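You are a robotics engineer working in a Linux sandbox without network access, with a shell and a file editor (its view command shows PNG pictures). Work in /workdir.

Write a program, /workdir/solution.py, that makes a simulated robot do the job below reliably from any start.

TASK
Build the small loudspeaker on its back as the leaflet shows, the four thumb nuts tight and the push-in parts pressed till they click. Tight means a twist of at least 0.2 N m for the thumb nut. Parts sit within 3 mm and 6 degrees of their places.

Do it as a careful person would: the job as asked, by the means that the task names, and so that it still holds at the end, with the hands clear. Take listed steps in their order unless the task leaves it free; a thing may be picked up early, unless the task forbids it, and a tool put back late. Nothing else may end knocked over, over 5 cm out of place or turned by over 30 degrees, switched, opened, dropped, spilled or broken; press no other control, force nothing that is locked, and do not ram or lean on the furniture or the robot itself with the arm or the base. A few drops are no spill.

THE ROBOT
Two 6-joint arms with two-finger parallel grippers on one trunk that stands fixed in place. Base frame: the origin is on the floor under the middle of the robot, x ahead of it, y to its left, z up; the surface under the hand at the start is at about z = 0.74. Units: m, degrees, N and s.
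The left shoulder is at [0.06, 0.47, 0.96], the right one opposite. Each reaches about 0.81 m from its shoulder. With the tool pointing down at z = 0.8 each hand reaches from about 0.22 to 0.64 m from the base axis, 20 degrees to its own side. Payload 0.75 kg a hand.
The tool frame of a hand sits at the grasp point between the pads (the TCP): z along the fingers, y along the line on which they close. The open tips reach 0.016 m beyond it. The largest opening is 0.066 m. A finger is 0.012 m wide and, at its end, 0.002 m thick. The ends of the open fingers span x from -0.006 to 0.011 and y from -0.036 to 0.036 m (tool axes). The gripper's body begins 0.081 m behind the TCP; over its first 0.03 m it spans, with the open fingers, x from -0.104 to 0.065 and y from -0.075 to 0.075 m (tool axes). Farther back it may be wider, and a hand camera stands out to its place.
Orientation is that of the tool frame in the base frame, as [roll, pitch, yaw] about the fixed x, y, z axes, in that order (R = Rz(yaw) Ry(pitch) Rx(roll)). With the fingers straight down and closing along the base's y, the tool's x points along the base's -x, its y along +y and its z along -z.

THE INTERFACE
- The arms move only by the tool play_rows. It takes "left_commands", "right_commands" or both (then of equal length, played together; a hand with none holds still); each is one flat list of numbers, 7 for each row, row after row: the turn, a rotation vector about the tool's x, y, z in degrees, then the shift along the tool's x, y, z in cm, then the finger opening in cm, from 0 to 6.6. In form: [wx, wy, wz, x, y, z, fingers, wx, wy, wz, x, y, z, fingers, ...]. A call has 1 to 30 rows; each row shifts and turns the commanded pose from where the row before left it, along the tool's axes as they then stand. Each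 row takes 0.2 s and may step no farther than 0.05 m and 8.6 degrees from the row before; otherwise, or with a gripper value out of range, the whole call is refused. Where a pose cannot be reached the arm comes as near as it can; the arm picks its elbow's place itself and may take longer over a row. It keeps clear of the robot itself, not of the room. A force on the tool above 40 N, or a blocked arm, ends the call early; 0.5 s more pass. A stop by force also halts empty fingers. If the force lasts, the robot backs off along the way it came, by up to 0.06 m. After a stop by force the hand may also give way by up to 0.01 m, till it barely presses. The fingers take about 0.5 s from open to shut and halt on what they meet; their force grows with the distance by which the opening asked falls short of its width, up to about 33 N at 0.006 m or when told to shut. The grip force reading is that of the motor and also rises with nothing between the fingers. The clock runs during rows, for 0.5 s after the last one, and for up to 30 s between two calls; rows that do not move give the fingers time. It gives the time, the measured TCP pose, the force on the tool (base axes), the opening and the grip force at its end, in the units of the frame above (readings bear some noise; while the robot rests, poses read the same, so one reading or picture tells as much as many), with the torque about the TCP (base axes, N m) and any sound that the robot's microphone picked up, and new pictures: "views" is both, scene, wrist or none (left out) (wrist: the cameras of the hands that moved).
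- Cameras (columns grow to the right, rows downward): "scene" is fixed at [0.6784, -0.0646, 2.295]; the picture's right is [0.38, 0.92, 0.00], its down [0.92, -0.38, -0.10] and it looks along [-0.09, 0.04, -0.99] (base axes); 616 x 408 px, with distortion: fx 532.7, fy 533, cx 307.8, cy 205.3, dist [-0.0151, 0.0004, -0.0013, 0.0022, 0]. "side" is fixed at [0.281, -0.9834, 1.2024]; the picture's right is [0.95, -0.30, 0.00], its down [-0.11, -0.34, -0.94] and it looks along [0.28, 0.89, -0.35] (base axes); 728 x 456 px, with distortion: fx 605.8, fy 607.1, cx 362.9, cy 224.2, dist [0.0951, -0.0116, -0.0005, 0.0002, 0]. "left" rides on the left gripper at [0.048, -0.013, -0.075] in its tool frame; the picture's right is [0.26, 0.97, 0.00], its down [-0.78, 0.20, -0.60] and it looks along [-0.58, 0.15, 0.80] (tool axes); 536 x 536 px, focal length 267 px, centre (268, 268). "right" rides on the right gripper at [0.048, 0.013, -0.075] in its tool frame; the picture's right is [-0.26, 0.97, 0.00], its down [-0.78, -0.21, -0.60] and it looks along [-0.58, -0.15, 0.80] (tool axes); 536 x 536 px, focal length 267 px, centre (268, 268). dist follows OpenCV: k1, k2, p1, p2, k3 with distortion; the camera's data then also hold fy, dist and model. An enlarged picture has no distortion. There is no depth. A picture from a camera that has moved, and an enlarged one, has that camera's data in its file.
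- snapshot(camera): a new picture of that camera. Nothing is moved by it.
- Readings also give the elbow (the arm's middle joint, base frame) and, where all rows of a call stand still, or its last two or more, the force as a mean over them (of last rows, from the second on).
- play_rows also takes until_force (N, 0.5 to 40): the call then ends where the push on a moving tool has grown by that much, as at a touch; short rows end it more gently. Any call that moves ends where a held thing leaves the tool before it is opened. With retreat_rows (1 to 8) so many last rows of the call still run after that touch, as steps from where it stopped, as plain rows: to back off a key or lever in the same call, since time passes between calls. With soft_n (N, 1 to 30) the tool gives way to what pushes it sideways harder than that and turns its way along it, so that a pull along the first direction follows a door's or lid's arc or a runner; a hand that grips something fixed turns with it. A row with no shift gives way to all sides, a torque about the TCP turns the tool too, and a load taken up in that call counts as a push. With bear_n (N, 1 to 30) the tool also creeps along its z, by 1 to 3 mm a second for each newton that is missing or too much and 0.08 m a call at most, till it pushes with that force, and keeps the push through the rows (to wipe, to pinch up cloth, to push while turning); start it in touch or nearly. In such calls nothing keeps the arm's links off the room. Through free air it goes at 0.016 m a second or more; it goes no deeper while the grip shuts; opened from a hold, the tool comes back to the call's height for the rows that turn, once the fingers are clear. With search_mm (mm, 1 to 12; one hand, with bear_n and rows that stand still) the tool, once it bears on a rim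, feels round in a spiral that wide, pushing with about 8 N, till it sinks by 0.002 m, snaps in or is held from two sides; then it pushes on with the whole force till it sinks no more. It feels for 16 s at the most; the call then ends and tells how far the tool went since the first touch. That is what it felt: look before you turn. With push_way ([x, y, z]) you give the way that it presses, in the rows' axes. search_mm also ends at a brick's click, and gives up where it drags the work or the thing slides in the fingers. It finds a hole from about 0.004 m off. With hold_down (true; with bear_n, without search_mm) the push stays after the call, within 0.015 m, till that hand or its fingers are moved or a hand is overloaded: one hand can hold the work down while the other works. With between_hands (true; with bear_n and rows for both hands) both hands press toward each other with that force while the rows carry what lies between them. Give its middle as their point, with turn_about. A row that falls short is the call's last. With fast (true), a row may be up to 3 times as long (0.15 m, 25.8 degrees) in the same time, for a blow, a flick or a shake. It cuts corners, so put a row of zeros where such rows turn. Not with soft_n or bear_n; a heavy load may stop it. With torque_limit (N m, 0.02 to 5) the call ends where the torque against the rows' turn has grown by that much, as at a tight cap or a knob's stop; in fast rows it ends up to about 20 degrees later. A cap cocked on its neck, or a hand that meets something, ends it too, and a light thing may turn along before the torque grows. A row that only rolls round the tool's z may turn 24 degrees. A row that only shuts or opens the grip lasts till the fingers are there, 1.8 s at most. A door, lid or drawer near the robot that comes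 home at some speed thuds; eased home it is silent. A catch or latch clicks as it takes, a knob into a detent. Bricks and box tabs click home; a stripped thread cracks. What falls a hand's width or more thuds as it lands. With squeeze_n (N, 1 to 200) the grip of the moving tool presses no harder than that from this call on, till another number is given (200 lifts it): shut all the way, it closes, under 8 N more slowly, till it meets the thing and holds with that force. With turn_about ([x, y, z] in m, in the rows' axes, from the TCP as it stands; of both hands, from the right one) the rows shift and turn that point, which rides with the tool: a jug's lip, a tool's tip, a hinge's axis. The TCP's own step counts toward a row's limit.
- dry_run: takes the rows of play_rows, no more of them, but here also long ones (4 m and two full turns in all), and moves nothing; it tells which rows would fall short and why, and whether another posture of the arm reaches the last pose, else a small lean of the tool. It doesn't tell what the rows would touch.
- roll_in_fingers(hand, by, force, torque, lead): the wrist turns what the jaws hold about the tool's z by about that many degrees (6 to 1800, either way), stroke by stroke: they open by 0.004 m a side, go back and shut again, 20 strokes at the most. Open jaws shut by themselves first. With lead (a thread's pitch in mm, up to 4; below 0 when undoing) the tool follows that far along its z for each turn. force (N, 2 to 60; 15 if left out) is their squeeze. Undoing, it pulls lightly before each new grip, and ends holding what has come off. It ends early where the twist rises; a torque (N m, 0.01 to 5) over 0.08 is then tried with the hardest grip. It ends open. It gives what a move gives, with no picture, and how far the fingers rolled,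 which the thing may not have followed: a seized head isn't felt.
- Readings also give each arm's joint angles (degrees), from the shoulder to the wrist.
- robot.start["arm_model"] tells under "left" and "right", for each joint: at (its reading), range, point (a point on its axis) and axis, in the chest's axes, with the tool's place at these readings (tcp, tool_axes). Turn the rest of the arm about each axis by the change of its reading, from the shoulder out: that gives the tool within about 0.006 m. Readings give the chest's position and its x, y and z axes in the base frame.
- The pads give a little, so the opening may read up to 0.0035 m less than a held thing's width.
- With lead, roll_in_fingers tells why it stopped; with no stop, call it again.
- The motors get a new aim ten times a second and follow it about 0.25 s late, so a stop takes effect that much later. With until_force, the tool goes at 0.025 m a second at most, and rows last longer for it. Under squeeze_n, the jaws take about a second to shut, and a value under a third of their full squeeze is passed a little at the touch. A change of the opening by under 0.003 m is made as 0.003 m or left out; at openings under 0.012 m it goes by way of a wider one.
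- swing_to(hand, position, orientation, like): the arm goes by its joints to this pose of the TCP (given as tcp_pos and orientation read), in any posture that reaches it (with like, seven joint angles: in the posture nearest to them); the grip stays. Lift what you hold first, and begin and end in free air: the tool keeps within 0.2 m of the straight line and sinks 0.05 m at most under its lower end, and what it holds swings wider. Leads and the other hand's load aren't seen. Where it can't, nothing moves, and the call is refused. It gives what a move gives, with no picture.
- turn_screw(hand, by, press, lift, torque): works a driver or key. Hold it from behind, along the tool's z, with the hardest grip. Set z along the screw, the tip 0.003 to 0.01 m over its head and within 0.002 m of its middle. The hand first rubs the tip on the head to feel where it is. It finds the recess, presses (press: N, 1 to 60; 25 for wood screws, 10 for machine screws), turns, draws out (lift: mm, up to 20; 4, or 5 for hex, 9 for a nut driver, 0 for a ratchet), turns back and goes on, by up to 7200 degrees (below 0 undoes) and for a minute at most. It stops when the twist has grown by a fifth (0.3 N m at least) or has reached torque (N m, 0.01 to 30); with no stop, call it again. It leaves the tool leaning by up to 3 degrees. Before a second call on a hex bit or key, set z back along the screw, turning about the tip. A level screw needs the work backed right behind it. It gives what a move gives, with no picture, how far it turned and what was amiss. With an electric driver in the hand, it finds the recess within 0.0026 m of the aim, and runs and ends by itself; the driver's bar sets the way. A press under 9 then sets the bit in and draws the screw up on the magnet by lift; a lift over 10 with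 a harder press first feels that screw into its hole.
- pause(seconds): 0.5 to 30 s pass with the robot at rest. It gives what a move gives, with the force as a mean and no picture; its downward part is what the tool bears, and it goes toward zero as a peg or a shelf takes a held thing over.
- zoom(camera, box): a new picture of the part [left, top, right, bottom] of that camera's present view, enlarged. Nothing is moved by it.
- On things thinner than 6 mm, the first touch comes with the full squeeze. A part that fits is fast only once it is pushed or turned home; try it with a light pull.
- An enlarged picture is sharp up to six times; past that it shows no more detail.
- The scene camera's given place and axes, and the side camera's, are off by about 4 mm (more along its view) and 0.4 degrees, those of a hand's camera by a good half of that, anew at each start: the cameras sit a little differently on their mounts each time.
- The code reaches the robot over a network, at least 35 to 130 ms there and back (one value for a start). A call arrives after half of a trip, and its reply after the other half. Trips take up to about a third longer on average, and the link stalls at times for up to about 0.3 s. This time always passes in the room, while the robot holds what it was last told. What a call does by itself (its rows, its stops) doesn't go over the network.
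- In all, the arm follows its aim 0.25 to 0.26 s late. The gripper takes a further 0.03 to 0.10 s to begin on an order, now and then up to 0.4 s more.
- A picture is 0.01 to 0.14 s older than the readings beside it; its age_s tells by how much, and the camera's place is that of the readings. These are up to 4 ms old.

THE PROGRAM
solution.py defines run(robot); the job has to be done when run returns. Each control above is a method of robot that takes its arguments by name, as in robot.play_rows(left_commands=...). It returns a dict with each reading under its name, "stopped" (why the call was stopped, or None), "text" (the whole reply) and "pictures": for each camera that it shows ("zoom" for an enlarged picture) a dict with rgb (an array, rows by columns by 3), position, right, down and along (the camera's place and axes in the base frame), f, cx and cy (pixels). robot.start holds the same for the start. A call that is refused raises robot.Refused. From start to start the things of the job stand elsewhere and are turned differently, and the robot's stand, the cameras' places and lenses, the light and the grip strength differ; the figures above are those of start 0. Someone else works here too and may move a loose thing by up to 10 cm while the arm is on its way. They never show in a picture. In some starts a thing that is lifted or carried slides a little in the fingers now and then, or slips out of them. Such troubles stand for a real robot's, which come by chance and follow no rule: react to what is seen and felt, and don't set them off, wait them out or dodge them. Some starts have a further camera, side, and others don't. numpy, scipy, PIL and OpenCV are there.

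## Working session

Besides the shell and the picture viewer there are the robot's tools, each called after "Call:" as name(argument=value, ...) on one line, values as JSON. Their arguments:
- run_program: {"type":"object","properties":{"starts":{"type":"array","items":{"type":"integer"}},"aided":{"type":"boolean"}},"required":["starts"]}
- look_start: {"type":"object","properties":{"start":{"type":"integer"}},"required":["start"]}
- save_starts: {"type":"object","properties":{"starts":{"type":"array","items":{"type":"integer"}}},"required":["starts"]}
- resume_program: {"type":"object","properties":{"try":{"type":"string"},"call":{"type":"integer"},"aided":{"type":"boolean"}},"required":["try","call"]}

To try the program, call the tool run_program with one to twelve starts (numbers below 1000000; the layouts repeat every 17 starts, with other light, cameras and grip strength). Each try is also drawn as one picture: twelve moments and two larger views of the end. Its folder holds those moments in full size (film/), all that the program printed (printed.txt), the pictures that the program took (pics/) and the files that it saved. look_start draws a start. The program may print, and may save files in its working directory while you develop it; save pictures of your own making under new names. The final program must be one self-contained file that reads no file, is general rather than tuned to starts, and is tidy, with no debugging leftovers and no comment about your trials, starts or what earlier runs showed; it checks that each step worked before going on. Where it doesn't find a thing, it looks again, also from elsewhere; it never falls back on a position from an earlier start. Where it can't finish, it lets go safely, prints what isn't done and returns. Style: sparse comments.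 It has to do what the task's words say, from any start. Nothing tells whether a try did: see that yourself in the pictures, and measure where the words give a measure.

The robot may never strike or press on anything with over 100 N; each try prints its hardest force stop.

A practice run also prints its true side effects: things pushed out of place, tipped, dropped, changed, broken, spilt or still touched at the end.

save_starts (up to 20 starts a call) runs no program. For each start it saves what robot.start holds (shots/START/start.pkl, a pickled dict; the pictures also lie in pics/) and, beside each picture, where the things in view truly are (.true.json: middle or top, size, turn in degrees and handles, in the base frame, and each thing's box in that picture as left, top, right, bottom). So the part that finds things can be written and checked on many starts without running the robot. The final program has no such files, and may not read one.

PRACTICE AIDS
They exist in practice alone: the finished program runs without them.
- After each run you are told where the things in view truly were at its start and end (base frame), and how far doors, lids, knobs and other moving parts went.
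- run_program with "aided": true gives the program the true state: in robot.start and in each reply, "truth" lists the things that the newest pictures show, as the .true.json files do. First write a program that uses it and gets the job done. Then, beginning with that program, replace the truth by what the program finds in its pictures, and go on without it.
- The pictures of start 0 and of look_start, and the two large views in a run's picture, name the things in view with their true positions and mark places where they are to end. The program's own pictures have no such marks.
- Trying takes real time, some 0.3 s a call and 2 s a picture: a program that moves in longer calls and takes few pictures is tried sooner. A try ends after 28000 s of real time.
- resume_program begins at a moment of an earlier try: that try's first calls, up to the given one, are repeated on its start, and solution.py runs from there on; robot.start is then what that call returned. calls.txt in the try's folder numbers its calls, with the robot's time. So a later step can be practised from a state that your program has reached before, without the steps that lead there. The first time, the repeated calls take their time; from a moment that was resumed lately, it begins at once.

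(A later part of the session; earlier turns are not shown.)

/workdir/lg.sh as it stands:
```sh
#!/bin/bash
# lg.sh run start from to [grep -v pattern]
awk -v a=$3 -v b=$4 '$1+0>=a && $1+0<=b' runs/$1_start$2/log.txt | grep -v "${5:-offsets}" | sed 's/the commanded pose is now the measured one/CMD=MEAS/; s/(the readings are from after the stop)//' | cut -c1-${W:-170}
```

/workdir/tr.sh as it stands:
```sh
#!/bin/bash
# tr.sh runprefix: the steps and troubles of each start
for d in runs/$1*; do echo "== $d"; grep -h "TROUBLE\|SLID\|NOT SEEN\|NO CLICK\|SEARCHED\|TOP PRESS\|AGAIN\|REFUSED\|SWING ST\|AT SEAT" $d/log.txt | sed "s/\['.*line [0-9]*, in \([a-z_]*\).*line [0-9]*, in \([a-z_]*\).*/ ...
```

Call:
run_program(starts=[175,176,177,178,179,180,181,182,183,184,185,190], aided=true)

```text
start 175: the program ran to its end; ended at 1079 s after 605 calls; force stops 0; side effects: none; picture: runs/041_start175/film.png
truly, at the start (base frame, m): speaker cabinet middle [0.559, 0.089, 0.785], turned -3.0 degrees; damping block middle [0.61, 0.443, 0.752], turned 150.0 degrees; damping block middle [0.436, 0.443, 0.752], turned 100.0 degrees; speaker baffle middle [0.638, -0.397, 0.763], turned -7.0 degrees; crossover board middle [0.557, 0.237, 0.752], turned -38.0 degrees; thumb nut middle [0.336, 0.078, 0.747], turned 91.0 degrees; thumb nut middle [0.314, -0.307, 0.747], turned -79.0 degrees; thumb nut middle [0.287, -0.074, 0.747], turned 151.0 degrees; thumb nut middle [0.332, -0.232, 0.747], turned -95.0 degrees; woofer middle [0.416, 0.27, 0.775], turned 36.0 degrees; tweeter middle [0.529, 0.518, 0.756], turned -62.0 degrees; bass vent middle [0.632, 0.324, 0.755], turned -13.0 degrees; bass vent middle [0.361, 0.152, 0.755], turned 73.0 degrees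; level knob middle [0.526, -0.212, 0.749], turned -49.0 degrees; baffle rest middle [0.688, -0.277, 0.747], turned -97.0 degrees
truly, at the end (base frame, m): speaker cabinet middle [0.296, 0.046, 0.785], turned -91.0 degrees; damping block middle [0.32, 0.095, 0.762], turned -91.0 degrees; damping block middle [0.273, 0.097, 0.762], turned 89.0 degrees; speaker baffle middle [0.296, 0.046, 0.824], turned -91.0 degrees; thumb nut middle [0.234, 0.161, 0.831], turned -150.0 degrees; thumb nut middle [0.23, -0.067, 0.831], turned 53.0 degrees; thumb nut middle [0.362, 0.159, 0.831], turned -33.0 degrees; thumb nut middle [0.358, -0.069, 0.831], turned 25.0 degrees; woofer middle [0.296, 0.096, 0.815], turned -69.0 degrees; tweeter middle [0.295, -0.012, 0.818], turned -32.0 degrees; bass vent middle [0.345, 0.015, 0.808], turned 112.0 degrees; bass vent middle [0.245, 0.016, 0.808], turned -160.0 degrees; level knob middle [0.294, -0.062, 0.836], turned -95.0 degrees
troubles 1 cpu 105

start 176: the program ran to its end; ended at 978 s after 539 calls; force stops 0; side effects: none; picture: runs/041_start176/film.png
truly, at the start (base frame, m): speaker cabinet middle [0.5, -0.014, 0.785], turned -2.0 degrees; damping block middle [0.397, 0.242, 0.752], turned 48.0 degrees; damping block middle [0.345, 0.473, 0.752], turned 117.0 degrees; speaker baffle middle [0.706, -0.427, 0.762], turned -43.0 degrees; crossover board middle [0.287, 0.114, 0.752], turned 8.0 degrees; thumb nut middle [0.492, -0.178, 0.747], turned 50.0 degrees; thumb nut middle [0.312, -0.208, 0.747], turned -142.0 degrees; thumb nut middle [0.645, -0.157, 0.747], turned -9.0 degrees; thumb nut middle [0.637, -0.357, 0.747], turned 93.0 degrees; woofer middle [0.518, 0.187, 0.775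], turned -79.0 degrees; tweeter middle [0.621, 0.497, 0.756], turned -84.0 degrees; bass vent middle [0.611, 0.326, 0.755], turned 65.0 degrees; bass vent middle [0.544, 0.434, 0.755], turned -125.0 degrees; level knob middle [0.559, -0.178, 0.749], turned 74.0 degrees
truly, at the end (base frame, m): speaker cabinet middle [0.301, 0.032, 0.785], turned -97.0 degrees; damping block middle [0.283, 0.084, 0.762], turned 84.0 degrees; damping block middle [0.33, 0.079, 0.762], turned -97.0 degrees; speaker baffle middle [0.301, 0.031, 0.824], turned -97.0 degrees; crossover board middle [0.292, -0.039, 0.769], turned -97.0 degrees; thumb nut middle [0.351, -0.089, 0.831], turned 161.0 degrees; thumb nut middle [0.25, 0.153, 0.831], turned -54.0 degrees; thumb nut middle [0.378, 0.138, 0.831], turned 81.0 degrees; thumb nut middle [0.224, -0.074, 0.831], turned 162.0 degrees; woofer middle [0.307, 0.081, 0.815], turned -36.0 degrees; tweeter middle [0.295, -0.026, 0.818], turned -92.0 degrees; bass vent middle [0.248, 0.007, 0.808], turned -11.0 degrees; bass vent middle [0.347, -0.004, 0.808], turned -29.0 degrees; level knob middle [0.289, -0.076, 0.836], turned -121.0 degrees
troubles 0 cpu 91

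start 177: the program ran to its end; ended at 1098 s after 649 calls; force stops 0; side effects: none; picture: runs/041_start177/film.png
truly, at the start (base frame, m): speaker cabinet middle [0.55, 0.016, 0.785], turned 169.0 degrees; damping block middle [0.596, 0.488, 0.752], turned 62.0 degrees; damping block middle [0.383, 0.215, 0.752], turned -12.0 degrees; speaker baffle middle [0.518, -0.472, 0.766], turned -17.0 degrees; crossover board middle [0.642, 0.186, 0.752], turned -132.0 degrees; thumb nut middle [0.517, -0.2, 0.747], turned -91.0 degrees; thumb nut middle [0.322, -0.081, 0.747], turned -80.0 degrees; thumb nut middle [0.428, -0.156, 0.747], turned 35.0 degrees; woofer middle [0.412, 0.402, 0.775], turned -21.0 degrees; tweeter middle [0.569, 0.298, 0.756], turned 84.0 degrees; bass vent middle [0.665, 0.355, 0.755], turned 165.0 degrees; bass vent middle [0.347, 0.146, 0.755], turned -174.0 degrees; level knob middle [0.648, -0.137, 0.749], turned -5.0 degrees
truly, at the end (base frame, m): speaker cabinet middle [0.296, 0.028, 0.785], turned -93.0 degrees; damping block middle [0.323, 0.076, 0.762], turned -93.0 degrees; damping block middle [0.275, 0.08, 0.762], turned 87.0 degrees; speaker baffle middle [0.295, 0.027, 0.824], turned -93.0 degrees; crossover board middle [0.292, -0.044, 0.769], turned -93.0 degrees; thumb nut middle [0.226, -0.082, 0.831], turned 35.0 degrees; thumb nut middle [0.239, 0.146, 0.831], turned 43.0 degrees; thumb nut middle [0.366, 0.138, 0.831], turned -144.0 degrees; thumb nut middle [0.353, -0.089, 0.831], turned -138.0 degrees; woofer middle [0.298, 0.077, 0.815], turned -9.0 degrees; tweeter middle [0.292, -0.031, 0.818], turned 48.0 degrees; bass vent middle [0.343, -0.005, 0.808], turned 16.0 degrees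; bass vent middle [0.244, 0.0, 0.808], turned 55.0 degrees; level knob middle [0.289, -0.081, 0.836], turned 126.0 degrees
troubles 1 cpu 116

start 178: the program ran to its end; ended at 1000 s after 564 calls; force stops 0; side effects: none; picture: runs/041_start178/film.png
truly, at the start (base frame, m): speaker cabinet middle [0.562, 0.142, 0.785], turned 2.0 degrees; damping block middle [0.33, 0.182, 0.752], turned -14.0 degrees; damping block middle [0.621, 0.627, 0.752], turned -65.0 degrees; speaker baffle middle [0.587, -0.273, 0.765], turned 163.0 degrees; crossover board middle [0.623, 0.461, 0.752], turned 143.0 degrees; thumb nut middle [0.372, -0.16, 0.747], turned 96.0 degrees; thumb nut middle [0.463, -0.088, 0.747], turned 171.0 degrees; thumb nut middle [0.414, -0.033, 0.747], turned -180.0 degrees; woofer middle [0.372, 0.373, 0.775], turned 86.0 degrees; tweeter middle [0.488, 0.513, 0.756], turned -29.0 degrees; bass vent middle [0.655, 0.375, 0.755], turned 11.0 degrees; bass vent middle [0.521, 0.331, 0.755], turned 80.0 degrees; level knob middle [0.58, -0.031, 0.749], turned -36.0 degrees
truly, at the end (base frame, m): speaker cabinet middle [0.294, 0.045, 0.785], turned -89.0 degrees; damping block middle [0.269, 0.094, 0.762], turned 92.0 degrees; damping block middle [0.317, 0.095, 0.762], turned 91.0 degrees; speaker baffle middle [0.293, 0.044, 0.824], turned -89.0 degrees; crossover board middle [0.295, -0.027, 0.769], turned -89.0 degrees; thumb nut middle [0.232, -0.07, 0.831], turned -155.0 degrees; thumb nut middle [0.355, 0.16, 0.831], turned 3.0 degrees; thumb nut middle [0.36, -0.068, 0.831], turned -113.0 degrees; thumb nut middle [0.228, 0.158, 0.831], turned -54.0 degrees; woofer middle [0.292, 0.094, 0.815], turned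 117.0 degrees; tweeter middle [0.294, -0.014, 0.818], turned 137.0 degrees; bass vent middle [0.344, 0.015, 0.808], turned -8.0 degrees; bass vent middle [0.244, 0.013, 0.808], turned -141.0 degrees; level knob middle [0.295, -0.064, 0.836], turned -20.0 degrees
troubles 0 cpu 87

start 179: the program ran to its end; ended at 1090 s after 615 calls; force stops 0; side effects: none; picture: runs/041_start179/film.png
truly, at the start (base frame, m): speaker cabinet middle [0.399, -0.079, 0.785], turned 85.0 degrees; damping block middle [0.394, 0.107, 0.752], turned -69.0 degrees; damping block middle [0.519, 0.455, 0.752], turned 46.0 degrees; speaker baffle middle [0.694, -0.46, 0.765], turned 69.0 degrees; crossover board middle [0.572, 0.258, 0.752], turned -22.0 degrees; thumb nut middle [0.555, -0.074, 0.747], turned 54.0 degrees; thumb nut middle [0.513, -0.283, 0.747], turned 57.0 degrees; thumb nut middle [0.357, -0.319, 0.747], turned 135.0 degrees; thumb nut middle [0.382, -0.488, 0.747], turned 175.0 degrees; woofer middle [0.606, 0.043, 0.775], turned -156.0 degrees; tweeter middle [0.64, 0.46, 0.756], turned 1.0 degrees; bass vent middle [0.734, 0.394, 0.755], turned 175.0 degrees; bass vent middle [0.313, 0.211, 0.755], turned 2.0 degrees; level knob middle [0.614, -0.103, 0.749], turned 90.0 degrees; baffle rest middle [0.683, -0.38, 0.747], turned -94.0 degrees
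truly, at the end (base frame, m): speaker cabinet middle [0.294, 0.023, 0.785], turned 90.0 degrees; damping block middle [0.319, -0.028, 0.762], turned -90.0 degrees; speaker baffle middle [0.294, 0.023, 0.824], turned 90.0 degrees; crossover board middle [0.294, 0.095, 0.769], turned 90.0 degrees; thumb nut middle [0.23, 0.138, 0.831], turned -75.0 degrees; thumb nut middle [0.357, -0.091, 0.831], turned -24.0 degrees; thumb nut middle [0.229, -0.09, 0.831], turned 31.0 degrees; thumb nut middle [0.358, 0.137, 0.831], turned 100.0 degrees; woofer middle [0.294, -0.027, 0.815], turned -52.0 degrees; tweeter middle [0.294, 0.081, 0.818], turned 166.0 degrees; bass vent middle [0.244, 0.053, 0.807], turned 36.0 degrees; bass vent middle [0.344, 0.053, 0.808], turned 126.0 degrees; level knob middle [0.295, 0.131, 0.836], turned -17.0 degrees
troubles 1 cpu 111

start 180: the program ran to its end; ended at 982 s after 581 calls; force stops 0; side effects: none; picture: runs/041_start180/film.png
truly, at the start (base frame, m): speaker cabinet middle [0.518, 0.027, 0.785], turned 95.0 degrees; damping block middle [0.716, 0.369, 0.752], turned -81.0 degrees; damping block middle [0.618, 0.476, 0.752], turned -47.0 degrees; speaker baffle middle [0.579, -0.381, 0.764], turned 121.0 degrees; crossover board middle [0.459, 0.317, 0.752], turned -128.0 degrees; thumb nut middle [0.382, 0.07, 0.747], turned -38.0 degrees; thumb nut middle [0.484, -0.171, 0.747], turned -74.0 degrees; thumb nut middle [0.379, -0.297, 0.747], turned 16.0 degrees; woofer middle [0.337, 0.266, 0.775], turned -81.0 degrees; tweeter middle [0.774, 0.449, 0.756], turned 91.0 degrees; bass vent middle [0.59, 0.287, 0.755], turned -112.0 degrees; bass vent middle [0.482, 0.414, 0.755], turned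 -2.0 degrees; level knob middle [0.318, -0.01, 0.749], turned 163.0 degrees; baffle rest middle [0.644, -0.258, 0.747], turned -88.0 degrees
truly, at the end (base frame, m): speaker cabinet middle [0.292, 0.026, 0.785], turned 92.0 degrees; damping block middle [0.27, -0.026, 0.762], turned -88.0 degrees; damping block middle [0.318, -0.025, 0.762], turned 92.0 degrees; speaker baffle middle [0.292, 0.026, 0.824], turned 92.0 degrees; crossover board middle [0.29, 0.098, 0.769], turned 91.0 degrees; thumb nut middle [0.225, 0.138, 0.831], turned -48.0 degrees; thumb nut middle [0.353, 0.142, 0.831], turned -86.0 degrees; thumb nut middle [0.232, -0.09, 0.831], turned -82.0 degrees; thumb nut middle [0.36, -0.086, 0.831], turned 1.0 degrees; woofer middle [0.294, -0.024, 0.815], turned -79.0 degrees; tweeter middle [0.29, 0.084, 0.818], turned 93.0 degrees; bass vent middle [0.241, 0.054, 0.808], turned -171.0 degrees; bass vent middle [0.341, 0.057, 0.808], turned 21.0 degrees; level knob middle [0.288, 0.134, 0.836], turned 137.0 degrees
troubles 0 cpu 96

start 181: the program ran to its end; ended at 1290 s after 743 calls; force stops 0; side effects: none; picture: runs/041_start181/film.png
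truly, at the start (base frame, m): speaker cabinet middle [0.431, 0.052, 0.785], turned -51.0 degrees; damping block middle [0.467, 0.467, 0.752], turned 46.0 degrees; damping block middle [0.718, 0.386, 0.752], turned 71.0 degrees; speaker baffle middle [0.729, -0.354, 0.763], turned 111.0 degrees; crossover board middle [0.648, 0.135, 0.752], turned 93.0 degrees; thumb nut middle [0.514, -0.296, 0.747], turned 173.0 degrees; thumb nut middle [0.423, -0.217, 0.747], turned 143.0 degrees; thumb nut middle [0.448, -0.152, 0.747], turned -60.0 degrees; thumb nut middle [0.637, -0.094, 0.747], turned 120.0 degrees; woofer middle [0.538, 0.314, 0.775], turned -108.0 degrees; tweeter middle [0.691, 0.463, 0.756], turned -170.0 degrees; bass vent middle [0.319, 0.299, 0.755], turned -55.0 degrees; bass vent middle [0.38, 0.39, 0.755], turned -140.0 degrees; level knob middle [0.527, -0.179, 0.749], turned -157.0 degrees
truly, at the end (base frame, m): speaker cabinet middle [0.297, 0.042, 0.785], turned -89.0 degrees; damping block middle [0.273, 0.092, 0.762], turned 91.0 degrees; damping block middle [0.321, 0.092, 0.762], turned -89.0 degrees; speaker baffle middle [0.297, 0.041, 0.824], turned -89.0 degrees; crossover board middle [0.298, -0.03, 0.769], turned -89.0 degrees; thumb nut middle [0.36, 0.157, 0.831], turned -129.0 degrees; thumb nut middle [0.362, -0.071, 0.831], turned -73.0 degrees; thumb nut middle [0.232, 0.156, 0.831], turned -13.0 degrees; thumb nut middle [0.234, -0.072, 0.831], turned -101.0 degrees; woofer middle [0.296, 0.091, 0.815], turned 158.0 degrees; tweeter middle [0.297, -0.017, 0.818], turned -5.0 degrees; bass vent middle [0.347, 0.012, 0.808], turned 158.0 degrees; bass vent middle [0.247, 0.011, 0.808], turned -115.0 degrees; level knob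 middle [0.298, -0.067, 0.836], turned 158.0 degrees
troubles 2 cpu 211

start 182: the program ran to its end; ended at 1342 s after 758 calls; force stops 0; side effects: none; picture: runs/041_start182/film.png
truly, at the start (base frame, m): speaker cabinet middle [0.433, -0.01, 0.785], turned -132.0 degrees; damping block middle [0.58, 0.466, 0.752], turned 89.0 degrees; damping block middle [0.305, 0.299, 0.752], turned 117.0 degrees; speaker baffle middle [0.597, -0.458, 0.765], turned 32.0 degrees; crossover board middle [0.611, 0.347, 0.752], turned -170.0 degrees; thumb nut middle [0.321, -0.197, 0.747], turned 97.0 degrees; thumb nut middle [0.568, -0.211, 0.747], turned 59.0 degrees; thumb nut middle [0.647, -0.16, 0.747], turned 79.0 degrees; thumb nut middle [0.526, -0.465, 0.747], turned 157.0 degrees; woofer middle [0.606, 0.219, 0.775], turned 90.0 degrees; tweeter middle [0.468, 0.315, 0.756], turned -9.0 degrees; bass vent middle [0.642, 0.049, 0.755], turned -58.0 degrees; bass vent middle [0.415, 0.398, 0.755], turned -129.0 degrees; level knob middle [0.643, -0.061, 0.749], turned -147.0 degrees
truly, at the end (base frame, m): speaker cabinet middle [0.294, 0.051, 0.785], turned -91.0 degrees; damping block middle [0.319, 0.101, 0.762], turned -91.0 degrees; damping block middle [0.271, 0.101, 0.762], turned 89.0 degrees; speaker baffle middle [0.294, 0.051, 0.824], turned -91.0 degrees; crossover board middle [0.293, -0.021, 0.769], turned -92.0 degrees; thumb nut middle [0.232, 0.166, 0.831], turned 173.0 degrees; thumb nut middle [0.36, 0.164, 0.831], turned 158.0 degrees; thumb nut middle [0.228, -0.062, 0.831], turned -151.0 degrees; thumb nut middle [0.356, -0.064, 0.831], turned -81.0 degrees; woofer middle [0.295, 0.101, 0.815], turned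 119.0 degrees; tweeter middle [0.294, -0.007, 0.818], turned 171.0 degrees; bass vent middle [0.344, 0.02, 0.808], turned -147.0 degrees; bass vent middle [0.244, 0.022, 0.808], turned 48.0 degrees; level knob middle [0.293, -0.057, 0.836], turned -13.0 degrees
troubles 2 cpu 133

start 183: the program ran to its end; ended at 1045 s after 602 calls; force stops 0; side effects: none; picture: runs/041_start183/film.png
truly, at the start (base frame, m): speaker cabinet middle [0.384, 0.065, 0.785], turned -94.0 degrees; damping block middle [0.606, 0.477, 0.752], turned -175.0 degrees; damping block middle [0.465, 0.284, 0.752], turned 119.0 degrees; speaker baffle middle [0.673, -0.365, 0.766], turned -105.0 degrees; crossover board middle [0.62, -0.029, 0.752], turned 146.0 degrees; thumb nut middle [0.471, -0.258, 0.747], turned 87.0 degrees; thumb nut middle [0.524, -0.057, 0.747], turned 16.0 degrees; thumb nut middle [0.545, -0.116, 0.747], turned -26.0 degrees; thumb nut middle [0.329, -0.284, 0.747], turned -35.0 degrees; woofer middle [0.639, 0.238, 0.775], turned -74.0 degrees; tweeter middle [0.285, 0.477, 0.756], turned -145.0 degrees; bass vent middle [0.527, 0.374, 0.755], turned -132.0 degrees; bass vent middle [0.442, 0.436, 0.755], turned 77.0 degrees; level knob middle [0.529, 0.114, 0.749], turned 157.0 degrees
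truly, at the end (base frame, m): speaker cabinet middle [0.288, 0.056, 0.785], turned -91.0 degrees; damping block middle [0.312, 0.106, 0.762], turned -90.0 degrees; damping block middle [0.263, 0.107, 0.762], turned 90.0 degrees; speaker baffle middle [0.288, 0.056, 0.824], turned -91.0 degrees; crossover board middle [0.287, -0.016, 0.769], turned -90.0 degrees; thumb nut middle [0.35, -0.058, 0.831], turned -153.0 degrees; thumb nut middle [0.225, 0.171, 0.831], turned 122.0 degrees; thumb nut middle [0.353, 0.17, 0.831], turned 135.0 degrees; thumb nut middle [0.222, -0.057, 0.831], turned 84.0 degrees; woofer middle [0.288, 0.106, 0.815], turned 149.0 degrees; tweeter middle [0.287, -0.002, 0.818], turned 4.0 degrees; bass vent middle [0.337, 0.025, 0.808], turned 112.0 degrees; bass vent middle [0.237, 0.026, 0.808], turned -69.0 degrees; level knob middle [0.286, -0.052, 0.836], turned 140.0 degrees
troubles 0 cpu 99

start 184: the program ran to its end; ended at 1166 s after 744 calls; force stops 0; side effects: none; picture: runs/041_start184/film.png
truly, at the start (base frame, m): speaker cabinet middle [0.518, -0.071, 0.785], turned -88.0 degrees; damping block middle [0.515, 0.299, 0.752], turned 79.0 degrees; damping block middle [0.615, 0.293, 0.752], turned -178.0 degrees; speaker baffle middle [0.548, -0.36, 0.76], turned 11.0 degrees; crossover board middle [0.481, 0.194, 0.752], turned -19.0 degrees; thumb nut middle [0.54, -0.26, 0.747], turned 77.0 degrees; thumb nut middle [0.328, -0.091, 0.747], turned -169.0 degrees; thumb nut middle [0.669, -0.143, 0.747], turned -130.0 degrees; thumb nut middle [0.335, -0.297, 0.747], turned 163.0 degrees; woofer middle [0.345, 0.274, 0.775], turned -83.0 degrees; tweeter middle [0.612, 0.174, 0.756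], turned 100.0 degrees; bass vent middle [0.719, 0.346, 0.755], turned -120.0 degrees; bass vent middle [0.37, 0.386, 0.755], turned -73.0 degrees; level knob middle [0.407, -0.074, 0.749], turned -137.0 degrees; baffle rest middle [0.651, -0.381, 0.747], turned -103.0 degrees
truly, at the end (base frame, m): speaker cabinet middle [0.294, 0.042, 0.785], turned -92.0 degrees; damping block middle [0.272, 0.094, 0.762], turned 88.0 degrees; damping block middle [0.319, 0.092, 0.762], turned -92.0 degrees; speaker baffle middle [0.293, 0.042, 0.824], turned -92.0 degrees; crossover board middle [0.291, -0.029, 0.769], turned -92.0 degrees; thumb nut middle [0.353, -0.074, 0.831], turned -157.0 degrees; thumb nut middle [0.162, 0.231, 0.747], turned 167.0 degrees; thumb nut middle [0.362, 0.154, 0.831], turned -54.0 degrees; thumb nut middle [0.234, 0.159, 0.831], turned -137.0 degrees; woofer middle [0.345, 0.274, 0.775], turned -83.0 degrees; tweeter middle [0.612, 0.174, 0.756], turned 100.0 degrees; bass vent middle [0.719, 0.346, 0.755], turned -120.0 degrees; bass vent middle [0.37, 0.386, 0.755], turned -73.0 degrees; level knob middle [0.374, -0.251, 0.749], turned -117.0 degrees
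Not done (no loose nut is to be seen): nut, tweeter, woofer, vent, vent, knob
troubles 7 cpu 274

start 185: the program ran to its end; ended at 1199 s after 647 calls; force stops 2, the hardest at 44 N; side effects: none; picture: runs/041_start185/film.png
truly, at the start (base frame, m): speaker cabinet middle [0.524, -0.092, 0.785], turned -11.0 degrees; damping block middle [0.346, 0.25, 0.752], turned 64.0 degrees; damping block middle [0.647, 0.228, 0.752], turned -88.0 degrees; speaker baffle middle [0.762, -0.404, 0.761], turned 28.0 degrees; crossover board middle [0.484, 0.333, 0.752], turned -71.0 degrees; thumb nut middle [0.513, -0.368, 0.747], turned 12.0 degrees; thumb nut middle [0.449, -0.35, 0.747], turned -96.0 degrees; thumb nut middle [0.4, -0.276, 0.747], turned 86.0 degrees; thumb nut middle [0.488, -0.418, 0.747], turned 52.0 degrees; woofer middle [0.357, 0.124, 0.775], turned -174.0 degrees; tweeter middle [0.543, 0.077, 0.756], turned 97.0 degrees; bass vent middle [0.608, 0.461, 0.755], turned -113.0 degrees; bass vent middle [0.729, 0.44, 0.755], turned 106.0 degrees; level knob middle [0.562, -0.362, 0.749], turned 7.0 degrees
truly, at the end (base frame, m): speaker cabinet middle [0.304, 0.048, 0.785], turned -89.0 degrees; damping block middle [0.28, 0.097, 0.762], turned -88.0 degrees; damping block middle [0.327, 0.098, 0.762], turned 92.0 degrees; speaker baffle middle [0.304, 0.047, 0.824], turned -89.0 degrees; crossover board middle [0.306, -0.024, 0.769], turned -89.0 degrees; thumb nut middle [0.365, 0.164, 0.831], turned -171.0 degrees; thumb nut middle [0.371, -0.064, 0.831], turned 43.0 degrees; thumb nut middle [0.237, 0.16, 0.831], turned -82.0 degrees; thumb nut middle [0.243, -0.067, 0.831], turned -178.0 degrees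; woofer middle [0.302, 0.097, 0.815], turned -172.0 degrees; tweeter middle [0.305, -0.011, 0.818], turned 133.0 degrees; bass vent middle [0.254, 0.016, 0.808], turned -156.0 degrees; bass vent middle [0.354, 0.019, 0.808], turned 39.0 degrees; level knob middle [0.306, -0.061, 0.836], turned 37.0 degrees
troubles 1 cpu 120

start 190: the program ran to its end; ended at 1116 s after 628 calls; force stops 0; side effects: none; picture: runs/041_start190/film.png
truly, at the start (base frame, m): speaker cabinet middle [0.443, 0.127, 0.785], turned -177.0 degrees; damping block middle [0.487, 0.468, 0.752], turned -151.0 degrees; damping block middle [0.585, 0.517, 0.752], turned -174.0 degrees; speaker baffle middle [0.569, -0.345, 0.759], turned 41.0 degrees; crossover board middle [0.477, 0.32, 0.752], turned -50.0 degrees; thumb nut middle [0.528, -0.056, 0.747], turned 76.0 degrees; thumb nut middle [0.327, -0.007, 0.747], turned -90.0 degrees; thumb nut middle [0.432, -0.035, 0.747], turned -172.0 degrees; thumb nut middle [0.52, -0.15, 0.747], turned 167.0 degrees; woofer middle [0.335, 0.403, 0.775], turned 75.0 degrees; tweeter middle [0.612, 0.432, 0.756], turned 19.0 degrees; bass vent middle [0.705, 0.545, 0.755], turned -81.0 degrees; bass vent middle [0.774, 0.46, 0.755], turned 138.0 degrees; level knob middle [0.345, -0.133, 0.749], turned 71.0 degrees
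truly, at the end (base frame, m): speaker cabinet middle [0.304, 0.053, 0.785], turned -92.0 degrees; damping block middle [0.282, 0.102, 0.762], turned -92.0 degrees; damping block middle [0.33, 0.102, 0.762], turned 88.0 degrees; speaker baffle middle [0.305, 0.053, 0.824], turned -92.0 degrees; thumb nut middle [0.372, 0.165, 0.831], turned -170.0 degrees; thumb nut middle [0.244, 0.169, 0.831], turned 114.0 degrees; thumb nut middle [0.365, -0.063, 0.831], turned -63.0 degrees; thumb nut middle [0.237, -0.059, 0.831], turned -65.0 degrees; woofer middle [0.307, 0.103, 0.815], turned 103.0 degrees; tweeter middle [0.303, -0.005, 0.818], turned -178.0 degrees; bass vent middle [0.254, 0.025, 0.808], turned -160.0 degrees; bass vent middle [0.354, 0.021, 0.808], turned -175.0 degrees; level knob middle [0.302, -0.055, 0.836], turned 75.0 degrees
troubles 2 cpu 119
```

```bash
cd /workdir; W=130 ./tr.sh 041 | sed 's/[0-9]* SLID [^;]*;//g' | cut -c1-1200; grep -c leant runs/041*/log.txt | grep -v ":0"
```

```text
== runs/041_start175
126 !! the board slipped out of the fingers (swing_joints hear);218 REFUSED [ 3. 47. -40. 9. 75. 99.] [ 65. 41. -39. 0. 83. -114.] [ 0.642 -0.407 0.887] [0.296 0.04 0.937];466 TOP PRESSED -1.777;577 TOP PRESSED -1.456;
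== runs/041_start176

== runs/041_start177
166 AGAIN;177 AGAIN;502 REFUSED [-16. 24. 29. -39. 59. -33.] [-27. 34. 5. -26. 96. 157.] [0.328 0.279 0.807] [0.307 0.245 0.86 ];599 !! the knob is not where it was (relay take);
== runs/041_start178

== runs/041_start179
42 !! the block is not where it was (relay take);162 REFUSED [ 7. 50. -42. -16. 56. -145.] [ 4. 28. -1. 9. 60. 81.] [ 0.714 -0.436 0.888] [ 0.53 -0.413 0.862];429 REFUSED [-36. 31. -12. -26. 15. 33.] [ -50. 41. -23. 45. 88. -113.] [0.579 0.066 0.977] [0.484 0.186 0.919];
== runs/041_start180

== runs/041_start181
64 REFUSED [-21. 53. -48. -36. 55. 60.] [ -47. 50. -41. 35. 99. -121.] [0.658 0.134 0.926] [0.49 0.177 0.909];220 !! the nut is not where it was (fetch take);236 AT SEAT nut 0.245 [-5.2 3.9 -0.6] [-0.9 -2.9 0.0];247 !! the nut slipped out of the fingers (swing_joints hear);262 AT SEAT nut 0.222 [-5.1 4.2 -0.4] [-1.0 -2.5 0.0];348 AT SEAT nut 0.263 [-2.1 -8.0 -0.8] [3.3 -0.2 0.0];402 AT SEAT nut 0.224 [-0.4 8.4 -0.1] [-4.2 -0.4 0.0];414 REFUSED [ 30. 53. -42. -21. 101. -35.] [ 47. 59. -48. 31. 56. 121.] [ 0.525 -0.28 0.865] [0.454 0.072 0.848];480 AT SEAT nut 0.204 [-5.1 -4.1 -0.6] [0.4 -2.1 -0.0];717 TOP PRESSED -0.545;
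== runs/041_start182
81 !! the block is not where it was (fetch take);581 REFUSED [-31. 58. -43. -27. 36. 46.] [-23. 40. -15. -42. 73. -65.] [0.634 0.057 0.847] [0.475 0.157 0.873];617 AGAIN;634 AGAIN;646 !! the vent slipped out of the fingers (send hear);725 REFUSED [ 37. 52. -38. -15. 24. 14.] [ 19. 48. -30. 40. 90. -122.] [ 0.648 -0.05 0.905] [ 0.491 -0.187 0.878];
== runs/041_start183
297 REFUSED [ 47. 51. -36. -37. 66. -87.] [ 47. 57. -42. 32. 51. 124.] [ 0.548 -0.103 0.862] [0.454 0.065 0.831];
== runs/041_start184
147 AGAIN;224 !! the fingers lost the nut (install tighten);239 AT SEAT nut 0.288 [-5.7 4.0 -0.9] [-1.1 -2.0 0.0];250 REFUSED [ 44. 27. 9. -20. 83. -25.] [ 46. 59. -47. 27. 60. 119.] [ 0.353 -0.287 0.856] [0.455 0.053 0.836];317 AT SEAT nut 0.249 [-2.0 -8.4 -0.7] [4.2 -0.2 -0.0];372 AT SEAT nut 0.173 [-2.4 5.2 -0.4] [-2.5 -0.5 0.0];383 REFUSED [ 31. 60. -46. -17. 41. -155.] [ 46. 58. -48. 29. 58. 117.] [ 0.678 -0.139 0.837] [0.462 0.063 0.855];447 AT SEAT nut 0.219 [-5.2 -3.8 -0.6] [0.7 -2.0 0.0];491 !! no loose nut is to be seen (locate search);505 AT SEAT nut 0.167 [-5.4 -2.9 -0.6] [1.0 -1.4 0.0];541 !! no loose nut is to be seen (locate search);555 AT SEAT nut 0.222 [-5.3 -4.0 -0.7] [0.5 -2.0 0.0];591 !! no loose nut is to be seen (locate search);605 AT SEAT nut 0.154 [-5.3 -3.0 -0.6] [1.1 -1.6 0.0];641 !! no loose nut is to be seen (locate search);655 AT SEAT nut 0.222 [-5.3 -4.0 -0.7] [0.6 -1.9 0.0];691 !! no loose nut is to be seen (locate search);705 AT SEAT nut 0.185 [-5.3 -2.8 -0.9] [1.2 -1.9 0.0];741 !! no loose nut is to be seen (locate search);
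== runs/041_start185
80 !! the board is not where it was (fetch take);215 SWING STOPPED;366 REFUSED [ 30. 34. -2. -43. 69. -53.] [ 47. 58. -43. 35. 43. 124.] [ 0.521 -0.347 0.86 ] [0.47 0.085 0.845];
== runs/041_start190
84 !! the board slipped out of the fingers (send hear);305 !! the nut slipped out of the fingers (send hear);442 AGAIN;
```

View /workdir/runs/041_start184/film.png

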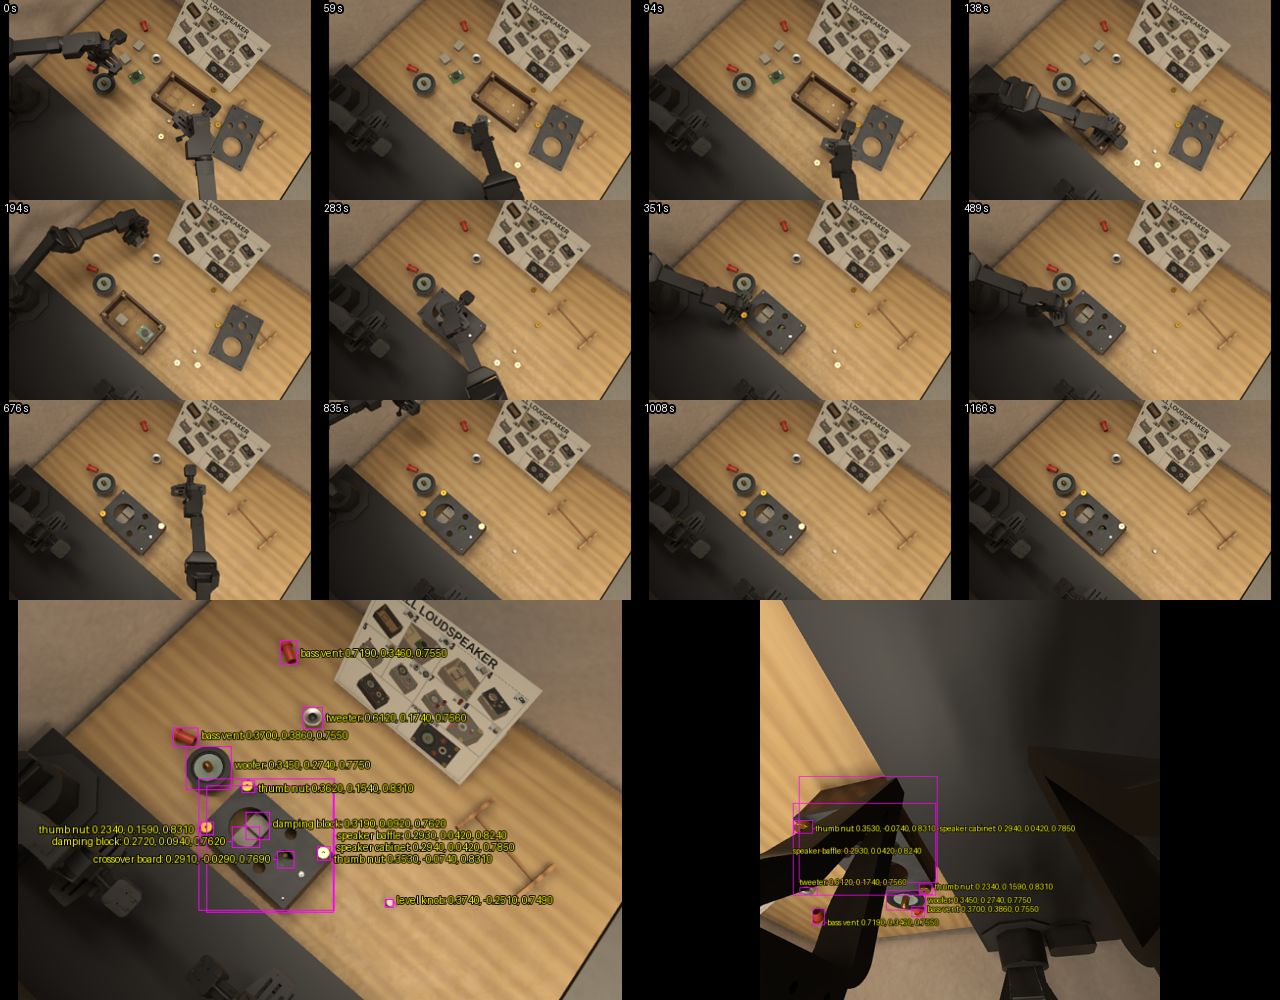

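```bash
cd /workdir && W=190 ./lg.sh 041 184 200 226 "offsets" | cut -c1-190
```

```text
200 call l 317.6 [ 54.2 173.7 999.3] 45.9 [0.8, -2.0, 0.0] 0.02 -0.9
201 call r 319.0 [458.6  55.3 836.5] 45.9 [0.3, 1.2, -6.1] -0.16 118.3
201 rise [0.3 1.5 5.6] [0.6 -0.3 0.4]
202 call r 321.4 [  69.2 -183.7  992.5] 45.9 [0.8, 10.1, 1.8] -0.05 -0.1
202 swing [0.7 3.9 5.0] [0.8 0.2 -0.6] lead -5.6 r 0.29
203 call l 323.5 [444.3  55.2 828.3] 45.9 [-14.2, 15.3, -0.2] 0.01 -99.4
203 swing [-3.7 2.7 -7.3] [0.8 0.6 0.1] lead -0.0 r 0.563
204 call l 325.5 [449.   54.2 802.5] 45.9 [3.2, -3.2, 2.9] -0.07 -100.0
204 descend miss [0.8 1.8 0.3] [-0.2 0.2 0.0] lead [-0.1 -0.2 -0.2 -0.2  0.1 -0.3]
205 fit 118 nut q 0.83 n 71 [-0.8 -0.7 -0.3] [0.0 -0.2 -0.0]
205 TRUTH nut [0.452, 0.06, 0.747] 87.0 0 [0.74, 0.754]
206 call l 327.9 [446.9  51.9 760.7] 45.9 [0.5, 0.3, 4.6] -0.08 -99.4
206 descend miss [-0.5 0.5 -1.1] [0.3 0.1 -0.0] lead [-0.1 -0.4 -0.1 -0.3 -0.2 -0.2]
207 call l 329.5 [446.8  51.9 760.2] 25.7 [-11.4, 13.1, 4.1] 0.0 -99.4
207 GRIP nut gap 25.7 width 26.0
208 call l 330.9 [447.7  51.3 794.2] 25.7 [0.6, -1.3, -6.8] 0.01 -99.3
208 rise [1.1 -0.7 1.0] [0.0 0.1 0.1]
209 fit 119 nut q 0.93 n 93 [-0.0 -0.0 -0.8] [1.1 -1.5 -0.0]
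209 hold nut [ 3.2  0.1 17.7] [-0.031 -0.004 -1.   ]
210 call l 332.6 [447.1  51.2 842.7] 25.7 [-1.0, 0.3, -7.0] -0.02 -99.3
210 rise [-0.3 -0.3 -0.0] [0.0 -0.0 0.0]
211 call l 336.6 [233.5 154.1 900.3] 25.1 [5.9, -10.4, -3.5] -0.06 151.9
211 swing [2.5 -3.6 3.5] [-0.5 -0.1 -0.4] lead -5.6 r 0.349
212 fit 120 nut q 0.89 n 85 [-0.0 -0.1 -1.3] [-2.1 -0.2 0.0]
212 hold nut [ 3.3  0.1 18.2] [-0.036 -0.002 -0.999]
212 fit 121 baffle q 0.96 n 173 [-0.9 -1.6 0.3] [-0.0 0.0 0.0]
212 MISS nut [3.7 -2.2 43.2] [-1.0 -0.1 -0.4]
212 TRUTH nut [0.236, 0.159, 0.886] -14.0 2 [0.879, 0.893]
213 call l 338.6 [230.2 153.9 860. ] 25.1 [0.6, -1.2, 4.1] -0.07 153.5
213 descend miss [0.3 -1.8 3.1] [-0.5 -0.3 0.1] lead [ 0.   0.1  0.  -0.3 -0.1 -0. ]
214 fit 122 nut q 0.96 n 89 [0.0 -0.0 -1.3] [-1.9 -0.2 -0.0]
214 hold nut [ 3.3  0.1 18.2] [-0.032 -0.003 -0.999]
214 fit 123 baffle q 0.98 n 149 [-1.3 -0.9 0.2] [-0.0 0.1 0.0]
214 MISS nut [1.3 -1.7 3.0] [-0.3 -0.4 0.1]
214 TRUTH nut [0.234, 0.159, 0.846] -13.0 2 [0.838, 0.853]
215 call l 340.7 [229.5 155.1 856.3] 25.1 [0.5, -1.8, 5.0] -0.02 153.2
215 descend miss [0.4 -0.4 -0.6] [0.2 0.2 0.1] lead [-0.  -0.1  0.2 -0.2 -0.2 -0.1]
216 fit 124 nut q 0.94 n 88 [0.0 0.0 -1.3] [-2.0 -0.3 0.0]
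216 hold nut [ 3.3  0.  18.3] [-0.034 -0.002 -0.999]
216 fit 125 baffle q 0.96 n 132 [-0.6 -0.5 -0.0] [-0.0 0.1 0.0]
216 MISS nut [0.2 -0.3 -0.6] [0.1 0.1 0.0]
216 TRUTH nut [0.233, 0.16, 0.842] -13.0 3 [0.835, 0.85]
217 call l 342.6 [229.7 154.9 851.5] 24.1 [1.4, -1.4, 13.7] 0.02 153.3
217 FED nut 6.632
218 call l 346.4 [227.8 149.9 850.7] 24.1 [3.3, -10.8, 7.2] 0.04 -155.9
219 call l 347.2 [228.1 149.3 851.3] 24.1 [-2.2, 5.7, -2.9] -0.1 -156.3
220 fit 126 nut q 0.45 n 69 [-1.6 1.5 0.8] [-0.4 -0.6 -0.0]
220 fit 127 nut q 0.79 n 70 [-3.3 2.7 1.6] [3.5 5.3 0.2]
220 SLID [-3.3 2.7 1.6] [3.5 5.3 0.2]
220 hold nut [-1.  -0.  15.4] [ 0.111 -0.014 -0.994]
220 fit 128 baffle q 0.91 n 131 [-0.2 -0.2 0.2] [-0.1 0.0 0.0]
220 MISS nut [-2.0 -2.5 9.3] [7.1 3.1 50.0]
220 TRUTH nut [0.231, 0.158, 0.839] 31.0 3 [0.831, 0.846]
221 call l 351.5 [230.1 151.7 847.9] 40.3 [5.8, -10.1, -3.9] -0.02 156.3
221 err [-0.491  1.264  2.784] bias [0. 0. 0.]
222 call l 355.9 [230.  152.5 848.8] 24.4 [2.2, -2.4, 0.0] -0.01 -156.1
222 STROKE 314 313.085 False 0.01 24.4
223 call l 359.8 [229.5 152.2 849.2] 40.6 [4.2, -7.5, -3.3] 0.01 156.9
223 err [0.081 0.766 0.799] bias [-0.245  0.632  1.113]
224 call l 365.2 [230.  152.1 850. ] 0.0 [1.4, -3.9, -1.3] 0.0 -156.3 heard: thud
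224 STROKE 627.085 313.25 False -0.0 0.0
224 TROUBLE the fingers lost the nut ['Traceback (most recent call last):', '  File "solution.py", line 2082, in persist', '    return step(*args)', '  File "solution.py", line 2066, in inst
225 call l 366.2 [230.5 152.4 850.1] 11.9 [0.1, 1.6, -3.4] 0.06 -156.7
226 call l 367.4 [230.  154.2 880.6] 11.9 [0.4, 0.9, -8.2] -0.04 -156.6
226 rise [-0.4 1.6 -2.7] [-0.1 -0.1 0.0]
```

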